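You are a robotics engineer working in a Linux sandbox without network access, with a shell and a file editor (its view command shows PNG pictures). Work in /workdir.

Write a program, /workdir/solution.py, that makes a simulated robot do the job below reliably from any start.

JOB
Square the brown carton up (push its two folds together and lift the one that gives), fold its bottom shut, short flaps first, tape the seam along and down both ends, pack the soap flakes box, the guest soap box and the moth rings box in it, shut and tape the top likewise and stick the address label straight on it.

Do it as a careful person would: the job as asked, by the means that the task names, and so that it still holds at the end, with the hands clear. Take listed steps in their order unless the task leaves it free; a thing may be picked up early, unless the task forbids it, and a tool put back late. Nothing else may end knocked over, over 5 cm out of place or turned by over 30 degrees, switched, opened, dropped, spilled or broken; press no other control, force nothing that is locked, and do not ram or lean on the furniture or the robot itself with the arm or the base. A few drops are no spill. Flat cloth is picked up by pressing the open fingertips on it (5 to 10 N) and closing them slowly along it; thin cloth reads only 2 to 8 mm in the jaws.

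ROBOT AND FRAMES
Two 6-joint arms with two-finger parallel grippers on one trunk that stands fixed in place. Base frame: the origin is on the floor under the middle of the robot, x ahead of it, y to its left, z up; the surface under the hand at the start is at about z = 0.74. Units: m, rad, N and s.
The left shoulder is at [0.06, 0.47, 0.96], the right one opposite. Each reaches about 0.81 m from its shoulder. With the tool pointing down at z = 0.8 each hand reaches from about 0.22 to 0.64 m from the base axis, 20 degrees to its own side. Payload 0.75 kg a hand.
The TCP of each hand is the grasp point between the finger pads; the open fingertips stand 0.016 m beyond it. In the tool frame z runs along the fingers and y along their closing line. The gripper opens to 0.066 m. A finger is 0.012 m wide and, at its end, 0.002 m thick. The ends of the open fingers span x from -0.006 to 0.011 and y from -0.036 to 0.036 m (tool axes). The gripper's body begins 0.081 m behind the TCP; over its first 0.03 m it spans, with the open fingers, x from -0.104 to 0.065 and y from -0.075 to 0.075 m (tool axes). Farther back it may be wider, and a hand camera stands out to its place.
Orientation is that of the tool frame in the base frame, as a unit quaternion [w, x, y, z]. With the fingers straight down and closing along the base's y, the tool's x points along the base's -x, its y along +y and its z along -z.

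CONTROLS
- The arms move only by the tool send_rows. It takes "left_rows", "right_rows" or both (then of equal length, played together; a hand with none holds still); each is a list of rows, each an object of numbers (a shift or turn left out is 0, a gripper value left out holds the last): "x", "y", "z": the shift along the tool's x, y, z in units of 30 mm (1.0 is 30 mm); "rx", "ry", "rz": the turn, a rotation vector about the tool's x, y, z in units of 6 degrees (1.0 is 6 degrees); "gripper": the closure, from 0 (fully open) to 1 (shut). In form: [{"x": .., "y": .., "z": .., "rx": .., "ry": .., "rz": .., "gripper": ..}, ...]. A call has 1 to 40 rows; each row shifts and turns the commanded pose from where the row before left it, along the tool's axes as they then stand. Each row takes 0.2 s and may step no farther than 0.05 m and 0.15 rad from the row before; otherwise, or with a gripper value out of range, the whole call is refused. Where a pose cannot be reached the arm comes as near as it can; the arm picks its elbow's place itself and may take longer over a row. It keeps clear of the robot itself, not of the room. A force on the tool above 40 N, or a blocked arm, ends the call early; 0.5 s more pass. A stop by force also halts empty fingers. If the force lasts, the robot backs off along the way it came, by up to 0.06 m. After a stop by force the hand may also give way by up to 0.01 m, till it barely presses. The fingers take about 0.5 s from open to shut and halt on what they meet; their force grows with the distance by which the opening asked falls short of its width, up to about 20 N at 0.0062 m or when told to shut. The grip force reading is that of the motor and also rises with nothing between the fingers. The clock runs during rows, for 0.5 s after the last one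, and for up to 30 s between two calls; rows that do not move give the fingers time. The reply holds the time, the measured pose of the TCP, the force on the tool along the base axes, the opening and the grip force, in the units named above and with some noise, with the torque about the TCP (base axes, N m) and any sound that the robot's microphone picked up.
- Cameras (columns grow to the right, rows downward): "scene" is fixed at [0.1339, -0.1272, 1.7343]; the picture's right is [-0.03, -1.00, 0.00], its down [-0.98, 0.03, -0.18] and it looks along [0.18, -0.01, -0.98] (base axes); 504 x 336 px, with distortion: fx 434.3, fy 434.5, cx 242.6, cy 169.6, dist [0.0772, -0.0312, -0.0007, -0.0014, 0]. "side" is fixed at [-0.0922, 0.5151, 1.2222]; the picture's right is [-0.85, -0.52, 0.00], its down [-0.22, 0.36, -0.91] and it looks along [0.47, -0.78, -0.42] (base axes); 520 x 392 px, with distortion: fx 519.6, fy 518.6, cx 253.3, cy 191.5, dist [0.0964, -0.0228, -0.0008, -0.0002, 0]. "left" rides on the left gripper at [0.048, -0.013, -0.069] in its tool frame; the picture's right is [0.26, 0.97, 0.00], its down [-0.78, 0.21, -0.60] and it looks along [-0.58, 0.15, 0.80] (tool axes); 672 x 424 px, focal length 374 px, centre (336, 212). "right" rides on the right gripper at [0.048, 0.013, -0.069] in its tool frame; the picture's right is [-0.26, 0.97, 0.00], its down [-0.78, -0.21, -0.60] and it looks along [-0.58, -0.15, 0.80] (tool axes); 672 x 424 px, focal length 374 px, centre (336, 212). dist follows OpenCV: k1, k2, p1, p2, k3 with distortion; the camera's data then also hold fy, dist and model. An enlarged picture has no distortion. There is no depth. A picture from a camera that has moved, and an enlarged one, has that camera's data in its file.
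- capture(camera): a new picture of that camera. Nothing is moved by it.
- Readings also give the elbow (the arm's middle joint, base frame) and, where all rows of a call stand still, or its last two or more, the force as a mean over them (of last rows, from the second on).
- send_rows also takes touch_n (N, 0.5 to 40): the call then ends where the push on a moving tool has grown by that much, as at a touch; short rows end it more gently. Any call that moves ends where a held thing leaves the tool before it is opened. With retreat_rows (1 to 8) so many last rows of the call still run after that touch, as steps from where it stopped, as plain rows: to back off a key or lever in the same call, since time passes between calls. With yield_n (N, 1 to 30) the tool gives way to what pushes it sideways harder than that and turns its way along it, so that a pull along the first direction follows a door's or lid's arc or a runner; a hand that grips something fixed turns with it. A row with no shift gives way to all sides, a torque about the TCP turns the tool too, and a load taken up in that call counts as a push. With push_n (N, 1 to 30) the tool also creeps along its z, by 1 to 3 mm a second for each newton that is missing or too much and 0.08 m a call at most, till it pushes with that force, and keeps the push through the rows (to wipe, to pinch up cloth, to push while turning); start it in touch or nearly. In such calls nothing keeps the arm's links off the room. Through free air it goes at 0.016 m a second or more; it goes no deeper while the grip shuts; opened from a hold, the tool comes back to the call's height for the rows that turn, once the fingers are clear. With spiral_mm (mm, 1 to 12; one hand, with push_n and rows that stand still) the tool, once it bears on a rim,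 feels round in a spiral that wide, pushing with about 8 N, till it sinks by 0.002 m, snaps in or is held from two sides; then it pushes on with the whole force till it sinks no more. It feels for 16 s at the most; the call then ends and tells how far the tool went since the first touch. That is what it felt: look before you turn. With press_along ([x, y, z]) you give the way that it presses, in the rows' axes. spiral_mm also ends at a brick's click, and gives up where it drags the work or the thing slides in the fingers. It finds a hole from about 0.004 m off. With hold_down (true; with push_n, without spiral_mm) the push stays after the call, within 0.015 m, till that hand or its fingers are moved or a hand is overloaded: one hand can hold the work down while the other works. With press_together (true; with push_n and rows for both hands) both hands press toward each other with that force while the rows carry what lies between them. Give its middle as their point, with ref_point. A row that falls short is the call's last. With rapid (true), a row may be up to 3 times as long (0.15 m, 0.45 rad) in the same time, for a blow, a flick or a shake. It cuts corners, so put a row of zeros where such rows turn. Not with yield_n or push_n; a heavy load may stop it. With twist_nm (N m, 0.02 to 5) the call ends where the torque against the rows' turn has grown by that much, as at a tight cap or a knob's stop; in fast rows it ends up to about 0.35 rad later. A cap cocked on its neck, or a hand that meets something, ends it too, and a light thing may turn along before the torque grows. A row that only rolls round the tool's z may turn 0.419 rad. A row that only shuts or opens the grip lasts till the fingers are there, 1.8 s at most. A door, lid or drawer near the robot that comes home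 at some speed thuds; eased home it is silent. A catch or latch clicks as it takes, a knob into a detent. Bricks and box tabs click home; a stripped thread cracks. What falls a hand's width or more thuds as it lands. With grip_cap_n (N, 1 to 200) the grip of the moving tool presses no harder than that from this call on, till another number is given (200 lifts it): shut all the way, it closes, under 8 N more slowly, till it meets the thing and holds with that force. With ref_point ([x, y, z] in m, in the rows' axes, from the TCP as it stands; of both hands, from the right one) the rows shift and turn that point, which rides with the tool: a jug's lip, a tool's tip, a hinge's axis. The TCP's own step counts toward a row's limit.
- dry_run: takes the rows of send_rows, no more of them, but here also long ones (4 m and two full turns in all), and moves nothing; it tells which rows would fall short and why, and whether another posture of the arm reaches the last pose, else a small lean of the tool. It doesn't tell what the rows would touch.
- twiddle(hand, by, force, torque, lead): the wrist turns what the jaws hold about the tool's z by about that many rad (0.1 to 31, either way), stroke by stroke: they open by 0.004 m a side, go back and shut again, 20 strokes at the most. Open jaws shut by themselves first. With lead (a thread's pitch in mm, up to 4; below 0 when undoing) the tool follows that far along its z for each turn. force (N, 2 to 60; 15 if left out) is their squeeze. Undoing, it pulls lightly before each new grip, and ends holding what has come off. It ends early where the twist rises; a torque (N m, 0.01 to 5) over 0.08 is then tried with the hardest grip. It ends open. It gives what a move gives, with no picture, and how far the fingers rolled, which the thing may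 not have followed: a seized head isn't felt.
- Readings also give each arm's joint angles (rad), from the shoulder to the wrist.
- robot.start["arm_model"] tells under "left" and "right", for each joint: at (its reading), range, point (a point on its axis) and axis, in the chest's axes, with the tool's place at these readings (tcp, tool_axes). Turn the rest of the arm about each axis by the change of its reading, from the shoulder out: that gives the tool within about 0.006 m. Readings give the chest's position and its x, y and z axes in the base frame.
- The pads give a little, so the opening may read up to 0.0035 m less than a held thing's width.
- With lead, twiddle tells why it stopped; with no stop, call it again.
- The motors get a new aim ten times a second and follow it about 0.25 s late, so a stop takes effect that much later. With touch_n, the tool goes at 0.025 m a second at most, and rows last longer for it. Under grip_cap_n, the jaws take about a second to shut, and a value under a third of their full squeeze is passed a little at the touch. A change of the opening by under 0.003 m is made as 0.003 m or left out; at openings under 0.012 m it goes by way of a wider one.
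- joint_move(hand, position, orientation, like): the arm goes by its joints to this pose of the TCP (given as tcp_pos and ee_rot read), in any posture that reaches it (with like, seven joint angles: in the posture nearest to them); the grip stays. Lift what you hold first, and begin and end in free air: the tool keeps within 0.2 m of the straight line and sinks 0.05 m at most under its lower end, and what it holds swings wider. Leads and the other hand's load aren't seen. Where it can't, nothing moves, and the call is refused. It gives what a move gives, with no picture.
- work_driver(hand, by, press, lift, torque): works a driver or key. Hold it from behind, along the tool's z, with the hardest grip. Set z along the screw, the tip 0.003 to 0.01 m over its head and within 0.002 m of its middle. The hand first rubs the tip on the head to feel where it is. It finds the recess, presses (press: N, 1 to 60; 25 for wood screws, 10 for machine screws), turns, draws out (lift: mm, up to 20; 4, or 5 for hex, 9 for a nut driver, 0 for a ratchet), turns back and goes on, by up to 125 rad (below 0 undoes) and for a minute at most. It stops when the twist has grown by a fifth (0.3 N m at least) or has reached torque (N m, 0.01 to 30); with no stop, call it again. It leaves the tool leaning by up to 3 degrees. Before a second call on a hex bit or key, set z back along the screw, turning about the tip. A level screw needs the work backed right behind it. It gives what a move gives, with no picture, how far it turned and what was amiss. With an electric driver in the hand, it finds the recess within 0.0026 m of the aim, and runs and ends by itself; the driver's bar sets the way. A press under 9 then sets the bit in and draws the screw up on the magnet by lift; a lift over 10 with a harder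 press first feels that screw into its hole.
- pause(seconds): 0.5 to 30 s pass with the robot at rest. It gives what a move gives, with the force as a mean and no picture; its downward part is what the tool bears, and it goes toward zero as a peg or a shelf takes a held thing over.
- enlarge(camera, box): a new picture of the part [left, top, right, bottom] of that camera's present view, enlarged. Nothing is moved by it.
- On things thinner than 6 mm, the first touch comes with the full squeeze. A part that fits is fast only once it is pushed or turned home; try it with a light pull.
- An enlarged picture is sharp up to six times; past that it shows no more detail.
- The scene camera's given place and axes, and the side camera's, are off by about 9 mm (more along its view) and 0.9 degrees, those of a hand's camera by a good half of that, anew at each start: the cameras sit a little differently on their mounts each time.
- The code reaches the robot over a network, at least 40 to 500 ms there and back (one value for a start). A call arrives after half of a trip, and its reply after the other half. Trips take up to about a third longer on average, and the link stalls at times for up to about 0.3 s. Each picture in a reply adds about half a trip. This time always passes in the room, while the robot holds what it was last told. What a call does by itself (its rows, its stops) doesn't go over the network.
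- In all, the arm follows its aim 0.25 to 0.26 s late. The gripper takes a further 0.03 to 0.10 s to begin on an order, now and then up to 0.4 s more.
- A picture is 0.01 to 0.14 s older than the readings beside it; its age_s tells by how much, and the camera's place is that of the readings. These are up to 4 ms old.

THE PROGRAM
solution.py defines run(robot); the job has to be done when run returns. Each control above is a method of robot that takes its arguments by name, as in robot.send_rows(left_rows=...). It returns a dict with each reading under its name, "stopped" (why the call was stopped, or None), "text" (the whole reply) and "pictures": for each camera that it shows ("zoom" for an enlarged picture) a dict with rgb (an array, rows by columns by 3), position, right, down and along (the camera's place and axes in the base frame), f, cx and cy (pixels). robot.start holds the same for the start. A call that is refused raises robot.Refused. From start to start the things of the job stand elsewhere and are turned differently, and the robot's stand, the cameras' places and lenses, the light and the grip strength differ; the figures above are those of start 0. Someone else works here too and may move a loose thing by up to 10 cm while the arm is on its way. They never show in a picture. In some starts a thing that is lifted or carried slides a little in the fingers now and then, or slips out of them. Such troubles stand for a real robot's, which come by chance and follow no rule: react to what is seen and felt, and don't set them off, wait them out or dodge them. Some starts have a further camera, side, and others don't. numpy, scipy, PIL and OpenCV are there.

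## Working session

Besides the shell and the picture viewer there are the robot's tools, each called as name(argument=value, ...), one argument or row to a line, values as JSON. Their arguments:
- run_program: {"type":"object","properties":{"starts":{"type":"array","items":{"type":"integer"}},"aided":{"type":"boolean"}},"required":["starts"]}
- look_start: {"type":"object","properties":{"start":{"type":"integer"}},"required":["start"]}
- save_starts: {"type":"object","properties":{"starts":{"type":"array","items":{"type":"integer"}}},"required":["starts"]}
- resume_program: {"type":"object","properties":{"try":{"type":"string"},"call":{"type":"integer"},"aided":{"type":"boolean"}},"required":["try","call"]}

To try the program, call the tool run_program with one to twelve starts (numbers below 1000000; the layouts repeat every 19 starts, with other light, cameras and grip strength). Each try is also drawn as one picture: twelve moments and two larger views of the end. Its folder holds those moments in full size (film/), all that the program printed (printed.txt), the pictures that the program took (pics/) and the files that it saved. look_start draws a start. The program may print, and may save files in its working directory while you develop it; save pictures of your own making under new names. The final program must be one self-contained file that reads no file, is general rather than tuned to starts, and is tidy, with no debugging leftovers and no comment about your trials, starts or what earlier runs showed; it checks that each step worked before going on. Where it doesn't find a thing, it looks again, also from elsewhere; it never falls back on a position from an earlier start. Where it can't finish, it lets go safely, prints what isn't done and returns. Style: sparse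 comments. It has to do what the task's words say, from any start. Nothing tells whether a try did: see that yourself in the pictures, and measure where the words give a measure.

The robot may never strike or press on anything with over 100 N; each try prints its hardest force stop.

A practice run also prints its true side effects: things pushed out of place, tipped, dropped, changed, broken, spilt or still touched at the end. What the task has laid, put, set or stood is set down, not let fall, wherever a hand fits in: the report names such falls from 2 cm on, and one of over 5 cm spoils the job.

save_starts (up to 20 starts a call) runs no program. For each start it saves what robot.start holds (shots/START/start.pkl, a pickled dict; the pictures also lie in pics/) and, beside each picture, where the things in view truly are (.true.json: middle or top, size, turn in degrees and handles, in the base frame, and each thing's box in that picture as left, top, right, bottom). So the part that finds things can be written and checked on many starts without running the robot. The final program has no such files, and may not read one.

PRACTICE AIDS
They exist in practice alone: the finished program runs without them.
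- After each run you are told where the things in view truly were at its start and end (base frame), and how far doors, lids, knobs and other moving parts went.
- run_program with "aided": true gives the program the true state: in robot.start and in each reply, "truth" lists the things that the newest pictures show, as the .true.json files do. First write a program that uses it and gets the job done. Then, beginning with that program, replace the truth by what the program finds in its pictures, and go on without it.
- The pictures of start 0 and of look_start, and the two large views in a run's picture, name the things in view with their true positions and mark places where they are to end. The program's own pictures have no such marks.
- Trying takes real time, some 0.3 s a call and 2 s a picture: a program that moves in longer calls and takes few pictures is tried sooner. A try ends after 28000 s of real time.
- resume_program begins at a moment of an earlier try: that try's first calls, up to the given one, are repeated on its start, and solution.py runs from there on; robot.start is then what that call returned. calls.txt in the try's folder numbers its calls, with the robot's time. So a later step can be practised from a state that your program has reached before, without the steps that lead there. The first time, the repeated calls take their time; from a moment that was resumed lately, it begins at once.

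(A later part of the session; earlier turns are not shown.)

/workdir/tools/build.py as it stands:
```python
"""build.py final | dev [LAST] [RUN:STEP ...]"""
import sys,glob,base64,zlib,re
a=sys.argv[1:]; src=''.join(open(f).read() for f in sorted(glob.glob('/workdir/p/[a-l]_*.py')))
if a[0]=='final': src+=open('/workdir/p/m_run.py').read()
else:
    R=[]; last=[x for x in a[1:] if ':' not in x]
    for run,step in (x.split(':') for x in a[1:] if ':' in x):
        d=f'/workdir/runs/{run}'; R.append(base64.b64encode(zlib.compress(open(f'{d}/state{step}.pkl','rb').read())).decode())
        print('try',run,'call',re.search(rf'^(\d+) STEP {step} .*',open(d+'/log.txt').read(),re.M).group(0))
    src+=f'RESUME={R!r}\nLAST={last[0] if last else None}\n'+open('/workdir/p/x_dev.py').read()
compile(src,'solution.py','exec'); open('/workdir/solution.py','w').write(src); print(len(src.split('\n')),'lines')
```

resume_program(
  try="083_start16",
  call=703,
  aided=true,
)

```text
start 16: the program ran to its end; ended at 1235 s after 6 calls; force stops 0; side effects: parcel back top is still touched; parcel gun is still touched; picture: runs/084_start16/film.png
truly, at the start (base frame, m): soap flakes box middle [0.405, 0.045, 0.77], turned -86.0 degrees; brown carton inside top [0.3, -0.153, 0.818], turned -62.0 degrees; guest soap box middle [0.361, 0.152, 0.76], turned -41.0 degrees; moth rings box middle [0.307, 0.061, 0.771], turned -90.0 degrees; address label middle [0.524, 0.064, 0.815], turned -90.0 degrees; brown carton back wall middle [0.407, -0.267, 0.751], turned to 178.0 degrees (shut 90.0, open 0.0); brown carton right wall middle [0.421, -0.294, 0.744], turned to 2.0 degrees (shut 90.0, open 0.0); brown carton back top flap middle [0.483, -0.227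, 0.751], turned to 0.0 degrees (shut 90.0, open 0.0); brown carton back bottom flap middle [0.33, -0.307, 0.751], turned to 0.0 degrees (shut 90.0, open 0.0); brown carton right top flap middle [0.494, -0.256, 0.744], turned to -0.0 degrees (shut 90.0, open 0.0); brown carton right bottom flap middle [0.348, -0.332, 0.744], turned to -0.0 degrees (shut 90.0, open 0.0); label feeder middle [0.55, 0.064, 0.777], turned -90.0 degrees; brown carton left top flap middle [0.397, -0.069, 0.748], turned to 0.0 degrees (shut 90.0, open 0.0); brown carton left wall middle [0.324, -0.107, 0.748], turned to 2.0 degrees (shut 90.0, open 0.0); brown carton front top flap middle [0.414, -0.094, 0.742], turned to 0.0 degrees (shut 90.0, open 0.0); brown carton front bottom flap middle [0.261, -0.174, 0.742], turned to 0.0 degrees (shut 90.0, open 0.0)
truly, at the end (base frame, m): brown carton middle [0.434, -0.142, 0.79], turned -90.0 degrees; address label middle [0.524, 0.064, 0.815], turned -90.0 degrees; brown carton back top flap middle [0.318, -0.144, 0.838], turned to 90.3 degrees (shut 90.0, open 0.0); brown carton left top flap middle [0.357, -0.075, 0.834], turned to 90.0 degrees (shut 90.0, open 0.0); brown carton back wall middle [0.28, -0.145, 0.79], turned to 90.5 degrees (shut 90.0, open 0.0); brown carton front top flap middle [0.396, -0.143, 0.838], turned to 90.3 degrees (shut 90.0, open 0.0); brown carton right top flap middle [0.357, -0.212, 0.834], turned to 90.0 degrees (shut 90.0, open 0.0); red tape gun middle [0.354, -0.245, 1.061], turned 98.0 degrees; brown carton right wall middle [0.358, -0.25, 0.79], turned to 89.5 degrees (shut 90.0, open 0.0); label feeder middle [0.55, 0.064, 0.777], turned -90.0 degrees; carton leaflet middle [0.672, -0.259, 0.873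], turned -84.0 degrees
truly, parts that move: brown carton back wall turns from 90 (shut) to 0 (open) degrees: 178 at the start, 89.1 to 178 on the way, 90.5 at the end; brown carton right wall turns from 90 (shut) to 0 (open) degrees: 2 at the start, 2 to 90.9 on the way, 89.5 at the end; brown carton back top flap turns from 90 (shut) to 0 (open) degrees: 0 at the start, -44 to 90.3 on the way, 90.3 at the end; brown carton back bottom flap turns from 90 (shut) to 0 (open) degrees: 0 at the start, -4.8 to 90.3 on the way, 90 at the end; brown carton right top flap turns from 90 (shut) to 0 (open) degrees: -0 at the start, -54.9 to 95.2 on the way, 90 at the end; brown carton right bottom flap turns from 90 (shut) to 0 (open) degrees: -0 at the start, -0 to 93.9 on the way, 89.7 at the end; brown carton left top flap turns from 90 (shut) to 0 (open) degrees: 0 at the start, -56.3 to 90 on the way, 90 at the end; brown carton left wall turns from 90 (shut) to 0 (open) degrees: 2 at the start, 2 to 90.9 on the way, 89.5 at the end
12 experiment: AttributeError("Can't get local object 'run.<locals>.<lambda>'") | call 709 real 6
```

```bash
cd /workdir; cat p/a_geometry.py p/c_arms.py
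```

```text
"""Squares up a flat carton, tapes its bottom, packs three boxes, tapes its top and labels it."""
import collections
import functools
import itertools
import math

import cv2
import numpy as np
from scipy.spatial.transform import Rotation

X, Y, Z = np.eye(3)
TABLE = 0.74


class Trouble(Exception):
    """A step that did not work out."""


# ---------------------------------------------------------------- geometry
# Angles are in degrees, except for joints and rotation vectors. A pose is (position, axes).

def vec(*values):
    return np.array(values, float)


def sin(deg):
    return math.sin(math.radians(deg))


def cos(deg):
    return math.cos(math.radians(deg))


def norm(v):
    return np.sqrt((v * v).sum(-1))


def unit(v):
    return v / norm(v)[..., None]


def cross(a, b):
    return a[..., [1, 2, 0]] * b[..., [2, 0, 1]] - a[..., [2, 0, 1]] * b[..., [1, 2, 0]]


def heading(v):
    return math.degrees(math.atan2(v[1], v[0]))


def wrap(deg, period=360):
    return (deg + period / 2) % period - period / 2


def sweep(first, last, step):
    return np.linspace(first, last, 1 + max(1, math.ceil(abs(last - first) / step)))


def turned(vector):
    return cv2.Rodrigues(np.asarray(vector, float))[0]


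def turn_of(R):
    return cv2.Rodrigues(R)[0][:, 0]


def rot(axis, deg):
    return turned(unit(axis) * math.radians(deg))


def frame(z, y):
    z = unit(z)
    y = unit(y - z * (y @ z))
    return np.array([cross(y, z), y, z]).T


def frame_x(z, x):
    return frame(z, cross(z, x))


def moved(pose, shift):
    return pose[0] + shift, pose[1]


def blend(a, b, shares):
    turn = turn_of(a[1].T @ b[1])
    return [(a[0] + (b[0] - a[0]) * s, a[1] @ turned(turn * s)) for s in shares]


def steps_between(a, b, step, turn=0.12):
    return max(1, math.ceil(max(norm(a[0] - b[0]) / step, norm(turn_of(a[1].T @ b[1])) / turn) - 1e-6))


def fill(paths, step, turn=0.12):
    """Subdivides equally long pose lists together."""
    out = {key: [path[0]] for key, path in paths.items()}
    for i in range(1, max(map(len, paths.values()))):
        n = max(steps_between(path[i - 1], path[i], step, turn) for path in paths.values())
        for key, path in paths.items():
            out[key] += blend(path[i - 1], path[i], np.arange(1, n + 1) / n)
    return out


# A solid is a 5 x 3 array: centre, three axes, half sizes. Sets of them are stacked.

def solid(centre, half, axes=np.eye(3)):
    return np.vstack([centre, axes.T, half])[None].astype(float)


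def block(low, high):
    return solid(np.add(low, high) / 2, np.abs(np.subtract(high, low)) / 2)


def grown(solids, by):
    return solids + np.outer([0, 0, 0, 0, by], [1, 1, 1])


def joined(sets):
    return np.concatenate([np.zeros((0, 5, 3)), *sets])


def placed(solids, position, axes):
    out = np.empty(np.shape(axes)[:-2] + solids.shape)
    out[..., :4, :] = solids[:, :4] @ np.swapaxes(axes, -1, -2)[..., None, :, :]
    out[..., 0, :] += np.asarray(position)[..., None, :]
    out[..., 4, :] = solids[:, 4]
    return out


def seen_from(solids, position, axes):
    return placed(solids, -position @ axes, axes.T)


CORNERS = np.array(list(itertools.product((-1., 1.), repeat=3)))


def corners(solids):
    return solids[..., None, 0, :] + (CORNERS * solids[..., None, 4, :]) @ solids[..., 1:4, :]


def separation(a, b):
    """Gap between paired solids along their best separating axis."""
    R = a[:, 1:4] @ b[:, 1:4].transpose(0, 2, 1)
    t = np.einsum('nij,nj->ni', a[:, 1:4], b[:, 0] - a[:, 0])
    A, ha, hb = np.abs(R), a[:, 4], b[:, 4]
    faces_a = np.abs(t) - ha - np.einsum('nij,nj->ni', A, hb)
    faces_b = np.abs(np.einsum('ni,nij->nj', t, R)) - hb - np.einsum('ni,nij->nj', ha, A)
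    u, v = [1, 2, 0], [2, 0, 1]
    edges = (np.abs(t[:, v, None] * R[:, u] - t[:, u, None] * R[:, v])
             - ha[:, u, None] * A[:, v] - ha[:, v, None] * A[:, u]
             - hb[:, None, u] * A[:, :, v] - hb[:, None, v] * A[:, :, u])
    length = np.sqrt(np.maximum(1 - R * R, 1e-9))
    edges = np.where(length > 0.02, edges / length, -1)
    return np.maximum(np.maximum(faces_a, faces_b).max(1), edges.max((1, 2)))


def gaps(moving, others, horizon=0.06):
    """Gaps (moments x moving x others), exact up to the horizon."""
    others = np.broadcast_to(others, moving.shape[:1] + others.shape[-3:])
    n, k = others.shape[:2]
    local = moving[:, :, 0] @ others[:, :, 1:4].reshape(n, 3 * k, 3).transpose(0, 2, 1)
    origin = np.einsum('nkij,nkj->nki', others[:, :, 1:4], others[:, :, 0])
    beyond = np.abs(local.reshape(n, moving.shape[1], k, 3) - origin[:, None]) - others[:, None, :, 4]
    out = norm(np.maximum(beyond, 0)) - norm(moving[:, :, 4])[..., None]
    n, m, k = np.nonzero(out < horizon)
    out[n, m, k] = np.maximum(out[n, m, k], separation(moving[n, m], others[n, k]))
    return np.minimum(out, horizon)


def cast(eye, points, solids):
    """Rays from an eye through points: the first solid hit (-1: none), its face's normal, and how far past the point."""
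    start = np.einsum('kij,kj->ki', solids[:, 1:4], eye - solids[:, 0])
    ray = (unit(points - eye) @ solids[:, 1:4].reshape(-1, 3).T).reshape(len(points), len(solids), 3) + 1e-12
    middle, half = -start / ray, solids[:, 4] / np.abs(ray)
    near = middle - half
    enter = near.max(2)
    enter[(enter > (middle + half).min(2)) | (enter < 0)] = 9
    n, first = np.arange(len(points)), enter.argmin(1)
    normal = solids[first, 1 + near[n, first].argmax(1)]
    return np.where(enter[n, first] < 9, first, -1), normal, enter[n, first] - norm(points - eye)


# ---------------------------------------------------------------- moving the arms

STICTION = vec(3.4, 15, 7.5, 4, 5, 4) * 1e-3
NOTHING = joined([])


def sag(q):
    return vec(0, -0.012 - 0.057 * (0.06 * math.cos(q[1]) + 0.3 * math.sin(q[1])), -0.006, 0, 0, 0)


def eased(path):
    """Slows the end of a joint path so that the arm does not overshoot."""
    return np.vstack([path[:-1], path[-2] + np.outer([0.62, 0.88, 1], path[-1] - path[-2])])


class Arms:
    """Drives the arms in true joint angles, which are the read ones plus a calibrated offset."""

    def __init__(self, robot):
        self.robot, self.last = robot, robot.start
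        self.offset = {hand: np.zeros(6) for hand in HANDS}
        self.width = {hand: self.last[hand + '_width'] for hand in HANDS}
        self.load = {hand: NOTHING for hand in HANDS}
        self.sent, self.aim, self.drag, self.bias, self.unsure = {}, {}, {}, {}, {}
        self.heard = ''
        for hand in HANDS:
            self.resync(hand)

    def call(self, name, **arguments):
        self.last = getattr(self.robot, name)(**arguments)
        self.heard += ''.join(line for line in self.last['text'].splitlines() if line.startswith('heard'))
        if self.last['stopped'] or 'out of reach' in self.last['text']:
            for hand in HANDS:
                if name == 'pause' or hand + '_rows' in arguments or hand == arguments.get('hand'):
                    self.resync(hand)
            return False
        return True

    def pause(self):
        return self.call('pause', seconds=0.5)

    def read_pose(self, hand):
        w, x, y, z = self.last[hand + '_ee_rot']
        return np.array(self.last[hand + '_tcp_pos']), Rotation.from_quat([x, y, z, w]).as_matrix()

    def read_joints(self, hand):
        coarse = np.delete(self.last[hand + '_joint angles'], 2)
        fine = nearest_posture(hand, [self.read_pose(hand)], coarse)
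        return fine[0] if fine is not None and np.abs(fine[0] - coarse).max() < 0.012 else coarse

    def joints(self, hand):
        return self.read_joints(hand) + self.offset[hand]

    def pose(self, hand):
        return forward(hand, self.joints(hand))

    def goal(self, hand):
        return forward(hand, self.aim[hand])

    def opening(self, hand):
        return self.last[hand + '_width']

    def force(self, hand):
        return np.array(self.last[hand + '_wrist_force'])

    def tool_shape(self, hand, width=None):
        return joined([hand_shape(hand, max(self.width[hand], self.opening(hand)) if width is None else width),
                       self.load[hand]])

    def shape(self, hand):
        return arm_shape(hand, self.joints(hand), self.tool_shape(hand))

    def resync(self, hand):
        self.sent[hand], self.aim[hand] = self.read_pose(hand), self.joints(hand)
        self.drag[hand], self.bias[hand], self.unsure[hand] = np.zeros(6), np.zeros(6), True

    def command(self, hand, q):
        """The pose to ask for so that the joints come to rest at q, despite weight and friction."""
        self.drag[hand] = np.clip(self.drag[hand] + (q - self.aim[hand]) / 0.003, -1, 1)
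        self.aim[hand] = q
        return q - self.offset[hand] + sag(q) + STICTION * self.drag[hand] + self.bias[hand]

    def swing(self, hand, q):
        """One move by the joints; it also fixes what the commanded pose is."""
        asked = self.command(hand, q)
        self.sent[hand], self.unsure[hand] = forward(hand, asked), False
        x, y, z, w = Rotation.from_matrix(self.sent[hand][1]).as_quat().tolist()
        try:
            return self.call('joint_move', hand=hand, position=self.sent[hand][0].tolist(), orientation=[w, x, y, z],
                             like=np.insert(asked, 2, 0).tolist())
        except self.robot.Refused:
            self.resync(hand)
            return False

    def follow(self, paths, widths=(), **options):
        """Plays joint paths of equal length, a row for each entry. False if the robot stopped early."""
        self.width.update(widths)
        rows = {hand: [] for hand in paths}
        for entry in zip(*paths.values()):
            poses = {hand: forward(hand, self.command(hand, q)) for hand, q in zip(paths, entry)}
            n = max(steps_between(self.sent[hand], poses[hand], 0.049, 0.147) for hand in paths)
            for hand in paths:
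                for p, R in blend(self.sent[hand], poses[hand], np.arange(1, n + 1) / n):
                    p0, R0 = self.sent[hand]
                    values = [*(p - p0) @ R0 / 0.03, *np.degrees(turn_of(R0.T @ R)) / 6]
                    row = dict(zip(('x', 'y', 'z', 'rx', 'ry', 'rz'), map(float, values)))
                    if hand in widths:
                        row['gripper'] = float(np.clip(1 - widths[hand] / OPEN, 0, 1))
                    rows[hand].append(row)
                    self.sent[hand] = p0 + R0 @ vec(*values[:3]) * 0.03, R0 @ turned(np.radians(values[3:]) * 6)
        return all(self.call('send_rows', **{hand + '_rows': part[i:i + 40] for hand, part in rows.items()}, **options)
                   for i in range(0, max(map(len, rows.values())), 40))

    def grip(self, hand, width, **options):
        return self.follow({hand: [self.aim[hand]]}, {hand: width}, **options)

    def trace(self, tracks, step, turn=0.12):
        """Joint paths from the present aim through pose lists."""
        n = max(map(len, tracks.values()))
        dense = fill({hand: [self.goal(hand), *track, *track[-1:] * (n - len(track))]
                      for hand, track in tracks.items()}, step, turn)
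        paths = {hand: nearest_posture(hand, poses, self.aim[hand]) for hand, poses in dense.items()}
        for hand, q in paths.items():
            if q is None or joint_room(q[1:] - self.offset[hand]) < -0.03:
                raise Trouble(f'the {hand} hand cannot reach where it has to go')
        return paths

    def move(self, tracks, step, turn):
        return self.follow({hand: eased(q)[1:] for hand, q in self.trace(tracks, step, turn).items()})

    def relax(self):
        self.bias = {hand: np.zeros(6) for hand in HANDS}

    def correct(self, hand, free):
        """Leans the command against a load, so that the fingertips keep their aim across a direction."""
        (p, R), (P, Q) = self.pose(hand), self.goal(hand)
        error = P + 0.016 * Q[:, 2] - p - 0.016 * R[:, 2]
        twist = np.r_[error - free * (error @ free), turn_of(Q @ R.T)]
        self.bias[hand] = self.bias[hand] + 0.8 * np.linalg.lstsq(jacobian(hand, self.joints(hand)), twist, 1e-2)[0]


class Room:
    """Known obstacles, and collision-free joint paths among them."""

    def __init__(self, arms):
        self.arms = arms
        self.things = {'table': (block((-0.2, -2, 0.5), (2, 2, TABLE)), 0.02), 'platform': (PLATFORM, 0.025),
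                       'behind': (block((-0.6, -0.3, 0.8), (0.0, 0.3, 2)), 0.02)}
        self.random = np.random.default_rng(0)

    def put(self, name, solids, margin=0.025):
        self.things[name] = solids, margin

    def obstacles(self, without=()):
        kept = [thing for name, thing in self.things.items() if name not in without]
        return joined(solids for solids, _ in kept), np.concatenate([[m] * len(solids) for solids, m in kept])

    def clearance(self, hand, q, tool_shape, obstacles):
        """Gaps between an arm's parts, but the upper arm, and obstacles along a joint path."""
        shape = arm_shape(hand, q, tool_shape)
        own = gaps(shape[:, ARM_PARTS + 1:], np.concatenate([shape[:, :3], np.broadcast_to(self.base(hand), (len(q), 1, 5, 3))], 1))
        return gaps(shape[:, 1:], obstacles), own.min((1, 2))

    @staticmethod
    def base(hand):
        return solid(SHOULDER[hand] - 0.04 * Z, (0.075, 0.075, 0.1))

    def route(self, hand, goal):
        """Corner points of a path from the present aim to a goal, by a two-way random tree."""
        arms, start = self.arms, self.arms.aim[hand]
        tool, other = arms.tool_shape(hand), arms.shape(OTHER[hand])
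        solids, margins = self.obstacles()
        solids, margins = joined([solids, other]), np.r_[np.maximum(margins, 0.022), [0.04] * len(other)]
        at_ends, own_at_ends = self.clearance(hand, np.array([start, goal]), tool, solids)
        low, high = LOW + arms.offset[hand] + 0.06, HIGH + arms.offset[hand] - 0.06

        def length(a, b):
            return norm((a - b) * LEVER)

        def free_share(a, b):
            q = np.linspace(a, b, 2 + int(length(a, b) / 0.015))
            for first in range(1, len(q), 12):
                part = q[first:first + 12]
                gap, own = self.clearance(hand, part, tool, solids)
                need = margins
                for end, there in zip((start, goal), at_ends):
                    need = np.minimum(need, there - 0.003 + 0.1 * length(part, end)[:, None, None])
                blocked = (gap < need).any((1, 2)) | (own < min(0.01, own_at_ends.min() - 0.003))
                if blocked.any():
                    return (first + blocked.argmax() - 1) / (len(q) - 1)
            return 1

        def free(a, b):
            return free_share(a, b) == 1

        def grow(tree, target):
            nearest = min(tree, key=lambda path: length(path[-1], target))
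            share = free_share(nearest[-1], target)
            if share > 0:
                tree.append(nearest + [target if share == 1 else nearest[-1] + (target - nearest[-1]) * share * 0.7])
                return tree[-1]

        trees, path = ([[start]], [[goal]]), [start, goal] if free(start, goal) else None
        for i in range(1500):
            if path:
                break
            tree, spread = trees[i % 2], self.random.uniform(0.03, 0.15 + 0.0003 * i)
            centre = start + (goal - start) * self.random.uniform() if i % 4 < 2 else tree[self.random.integers(len(tree))][-1]
            sample = centre + self.random.normal(0, spread, 6) / np.maximum(LEVER, 0.3)
            one = grow(tree, np.clip(sample, low, high))
            two = one and grow(trees[1 - i % 2], one[-1])
            if two and length(one[-1], two[-1]) < 1e-9:
                path = (one + two[-2::-1])[::1 - 2 * (i % 2)]
        if not path:
            raise Trouble(f'no free way for the {hand} hand')
        for _ in range(25 if len(path) > 2 else 0):
            i, j = np.sort(self.random.integers(len(path) - 1, size=2))
            a, b = (path[k] + (path[k + 1] - path[k]) * self.random.uniform() for k in (i, j))
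            if i < j and free(a, b):
                path[i + 1:j + 1] = [a, b]
        for i in range(len(path) - 2, 0, -1):
            if free(path[i - 1], path[i + 1]):
                del path[i]
        return path

    def travel(self, hand, goal):
        """Moves a hand through free air; the wrist's singularity is crossed by a joint move."""
        arms = self.arms
        arms.bias[hand] = np.zeros(6)
        if arms.unsure[hand]:
            arms.swing(hand, arms.joints(hand))
        corners_, path = self.route(hand, goal), [arms.aim[hand]]
        for a, b in zip(corners_, corners_[1:]):
            n = max(norm((a - b) * LEVER) / 0.05, np.abs(a - b).max() / 0.13)
            path += list(eased(np.linspace(a, b, 2 + int(n)))[1:])
        path = np.array(path)
        singular = np.abs(path[:, 4] - arms.offset[hand][4]) < 0.15
        awkward = singular[1:] | singular[:-1]
        for by_joints, group in itertools.groupby(range(1, len(path)), key=lambda i: awkward[i - 1]):
            part = path[list(group)]
            stops = part[::-8][::-1]
            if not (all(arms.swing(hand, q) for q in stops) if by_joints else arms.follow({hand: part})):
                raise Trouble(f'the {hand} hand was stopped on its way')
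        if np.abs(arms.joints(hand) - goal).max() > 0.1 and not arms.swing(hand, goal):
            raise Trouble(f'the {hand} hand did not arrive')

    def slack(self, hand, q, tool, without=()):
        """How much room a joint path has to spare, in metres: to obstacles and, scaled, to joint limits."""
        solids, margins = self.obstacles((*without, 'table', 'platform'))
        read = q - self.arms.offset[hand]
        gap, own = self.clearance(hand, q, tool, solids)
        platform = gaps(arm_shape(hand, read, tool[:BODY_PARTS + FINGER_PARTS])[:, 2:], PLATFORM).min()
        table = corners(arm_shape(hand, q, tool[:BODY_PARTS]))[..., 2].min() - TABLE
        return min((gap - margins + 0.015).min(), own.min(), platform - 0.002, table, spare_reach(read))

    def spare(self, solids, without=()):
        others, margins = self.obstacles((*without, 'table'))
        return (gaps(solids[None], others) - margins + 0.015).min()
```

```bash
cd /workdir; cat tools/exp.py; cat p/x_dev.py
```

```text
"""exp.py RUN STEP CALL FILE : resume at CALL with things from the last looks; FILE defines experiment(job, rec, say)"""
exec(open('/workdir/tools/load.py').read())
import subprocess
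run,step,call,f=sys.argv[1:]; call=int(call); D=data(run)
subprocess.run(['python','/workdir/tools/build.py','dev',f'{run}:{step}'])
L=[l for l in D['looks'] if l[0]<=call]; last={}
for l in L: last['held' if isinstance(l[3],HeldGun) else l[3].name]={k:(float(v) if isinstance(v,np.floating) else v) for k,v in vars(l[3]).items() if isinstance(v,(float,int,bool))}
s=open('/workdir/solution.py').read(); a="key=far); rec.n += 1\n"
s=s.replace(a,a+f'''        rec.n = {call} + 1; job.arms.last = r; S = {last!r}
        for k, v in S.items():
            if k in job.things: vars(job.things[k]).update(v)
        for h in HANDS: job.arms.resync(h); job.arms.width[h] = r[h + '_width']
        job.steps = lambda: [('x', lambda: 0)] * first + [('experiment', lambda: experiment(job, rec, say, S))]; job.attempt = lambda f: f()
''')+'\n'+open(f).read()
compile(s,'s','exec'); open('/workdir/solution.py','w').write(s)
def run(robot):
    import pickle, io, base64, time, traceback, zlib
    G = globals(); out = open('log.txt', 'w'); shots = []; looks = []; trace = []
    class Rec:
        def __init__(s, r): s.r = r; s.n = 0; s.Refused = r.Refused; s.start = r.start; s.truth = {}; s.tag = ''; s.clock = 0
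        def __getattr__(s, k):
            def f(**kw):
                try: r = getattr(s.r, k)(**kw)
                except s.Refused as e: say('REFUSED', k, e); raise
                s.n += 1; s.clock = r.get('clock', s.clock)
                for t in r.get('truth') or []: s.truth[t['name']] = dict(t, call=s.n)
                if 'left_width' in r:
                    heard = [l for l in r['text'].split('\n') if l.startswith('heard')]
                    trace.append((s.n, s.tag, k, {a: b for a, b in r.items() if a not in ('truth', 'text', 'pictures')}, heard))
                    if k != 'pause' or heard or r.get('stopped'):
                        F = lambda h: np.round(r[h + '_wrist_force']).astype(int).tolist()
                        say('  ', s.tag, k[:5], *(f"{h[0].upper()}{F(h)} w{r[h + '_width'] * 1000:.1f}" for h in HANDS if h + '_rows' in kw or kw.get('hand') == h), *heard)
                if r.get('stopped') or 'out of reach' in r['text']: say('STOP', k, r['stopped'], [l for l in r['text'].split('\n') if 'reach' in l])
                return r
            return f
    rec = Rec(robot)
    import builtins
    def say(*a): builtins.print(rec.n, *a, file=out, flush=True)
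    class P(pickle.Pickler):
        def persistent_id(s, o):
            if o is rec: return '*'
            if callable(o) and G.get(getattr(o, '__name__', None)) is o and getattr(o, '__module__', None) == __name__: return o.__name__
    class U(pickle.Unpickler):
        def persistent_load(s, k): return rec if k == '*' else G[k]
    def dumps(o): b = io.BytesIO(); P(b).dump(o); return b.getvalue()
    import builtins; G['print'] = lambda *a: (say('NOTE', rec.tag, *a), builtins.print(rec.n, rec.tag, *a))
    locate0, best0 = locate, best_fit
    take0, refine0, search0, look0, do0, ready0, views0 = Eyes.take, refine, search, Worker.look, Worker.do, Worker.ready, Worker.views_of
    def take(s, name, box=None):
        v = take0(s, name, box); v.shot = len(shots); shots.append((rec.n, name, v.given, v.robot_shape)); return v
    def keep(f, views, cover): rec.fit = f.thing.but(), f.share, [v.shot for v in views], None, cover; return f
    def locate1(thing, views, cover): return keep(locate0(thing, views, cover), views, cover)
    def best1(guesses, views, cover=NOTHING): return keep(best0(guesses, views, cover), views, cover)
    def show(t): return f'{t.x * 1000:.0f},{t.y * 1000:.0f},{t.yaw:.1f}' + (f' w{t.wall:.0f} n{t.near:.0f} r{t.right:.0f} f{t.far:.0f} l{t.left:.0f}' if isinstance(t, Carton) else '')
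    def truth(t):
        T = {k: v for k, v in rec.truth.items() if v['call'] > rec.n - 5}; o = T.get({'carton': 'brown carton', 'tape gun': 'red tape gun'}.get(t.name, t.name))
        s = f"{o['centre']} {o['yaw']} t{o['tilt']}" if o else '-'
        if t.name == 'carton':
            end = 'top' if t.legs else 'bottom'; now = lambda k: '%.0f' % T['brown carton ' + k]['now'] if 'brown carton ' + k in T else '?'
            s += ' w' + now('left wall') + '/' + now('right wall') + ' ' + ' '.join(k[0].upper() + now(f'{k} {end} flap') for k in ('front', 'right', 'back', 'left'))
        return s
    def look(s, thing, *a, **k):
        before = thing.but(); rec.fit = None; first = len(shots)
        try: return look0(s, thing, *a, **k)
        finally:
            if rec.fit: looks.append((rec.n, rec.tag, before, thing.but(), rec.fit, dict(rec.truth), list(range(first, len(shots)))))
            say(f'LOOK#{len(looks) - 1}', thing.name, show(before), '->', show(rec.fit[0]) if rec.fit else '', f'share {rec.fit[1]:.2f}' if rec.fit else '', ''.join(shots[i][1][0] for i in range(first, len(shots))), '| T', truth(thing))
    def do(s, phase, *strokes, **k): rec.tag = strokes[0].make.__name__ + '.' + phase; return do0(s, phase, *strokes, **k)
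    def ready(s, *strokes, **k):
        rec.tag = 'to ' + strokes[0].make.__name__
        try: return ready0(s, *strokes, **k)
        finally: say('READY', *(f'{t.make.__name__} {t.hand} {t.variant} {1000 * (t.slack or 0):.0f}' for t in strokes))
    measure0 = Job.measure_gun; rec.best = 0
    def refine1(*a): f = refine0(*a); rec.best = max(rec.best, f.share); return f
    G['refine'] = refine1
    def measure(s):
        before = s.held.but(); first = len(shots); rec.best = 0
        try: return measure0(s)
        finally:
            h = s.held; g = rec.truth.get('red tape gun'); p, R = s.arms.pose('right'); t = ''
            if g and g.get('handles'):
                a, d = R.T @ (np.array(g['handles'][0]) - p), R.T @ (np.array(g['centre']) - g['handles'][0]); t = (a * 1000).round(), round(math.degrees(math.atan2(-d[0], d[2])), 1)
            if h and len(shots) > first:
                say(f'GUN#{len(looks)} {h.x * 1000:.1f},{h.y * 1000:.1f},{h.z * 1000:.1f} swing {h.swing:.1f} share {rec.best:.2f} | T', t)
                looks.append((rec.n, rec.tag, before, h.but(), None, dict(rec.truth), list(range(first, len(shots)))))
    Eyes.take, Worker.look, Worker.do, Worker.ready, Job.measure_gun, G['locate'], G['best_fit'] = take, look, do, ready, measure, locate1, best1
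    recover0, seek0 = Job.recover, Worker.seek
    def recover(s):
        rec.tag = 'recover'; recover0(s); say('RECOVERED', *(f'{t.name[:4]} {show(t)} T {truth(t)};' for t in s.things.values()))
    def seek(s, t, v):
        try: seek0(s, t, v)
        finally: say('SEEK', t.name, show(t), getattr(t, 'size', ''), '| T', truth(t))
    Job.recover, Worker.seek = recover, seek
    if RESUME and robot.start.get('clock') != 0:
        r = robot.pause(seconds=0.5); far = lambda j: sum(np.abs(np.subtract(j[0].arms.last[h + '_joint angles'], r[h + '_joint angles'])).sum() for h in HANDS)
        job, first, rec.n = min((U(io.BytesIO(zlib.decompress(base64.b64decode(b)))).load() for b in RESUME), key=far); rec.n += 1
    else:
        job, first = Job(rec), 0
    t0 = time.time(); status = 'finished'
    try:
        for i, (what, step, *args) in list(enumerate(job.steps()))[first:LAST]:
            open(f'state{i}.pkl', 'wb').write(dumps((job, i, rec.n))); say(f'STEP {i} {what} clock {rec.clock:.0f} real {time.time() - t0:.0f}')
            job.attempt(step, *args)
        open(f'state{i + 1}.pkl', 'wb').write(dumps((job, i + 1, rec.n)))
    except Exception as e:
        status = f'{i} {what}: {e!r}'; say('FAILED', rec.tag, traceback.format_exc()[-700:])
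        try: job.arms.pause(); [job.eyes.take(n) for n in (*job.eyes.fixed, *HANDS)]
        except Exception: pass
    finally:
        open('data.pkl', 'wb').write(dumps(dict(shots=shots, looks=looks, trace=trace, fix=job.eyes.fix, white=job.eyes.white, truth=rec.truth)))
    builtins.print(status, f'| call {rec.n} real {time.time() - t0:.0f}')
```

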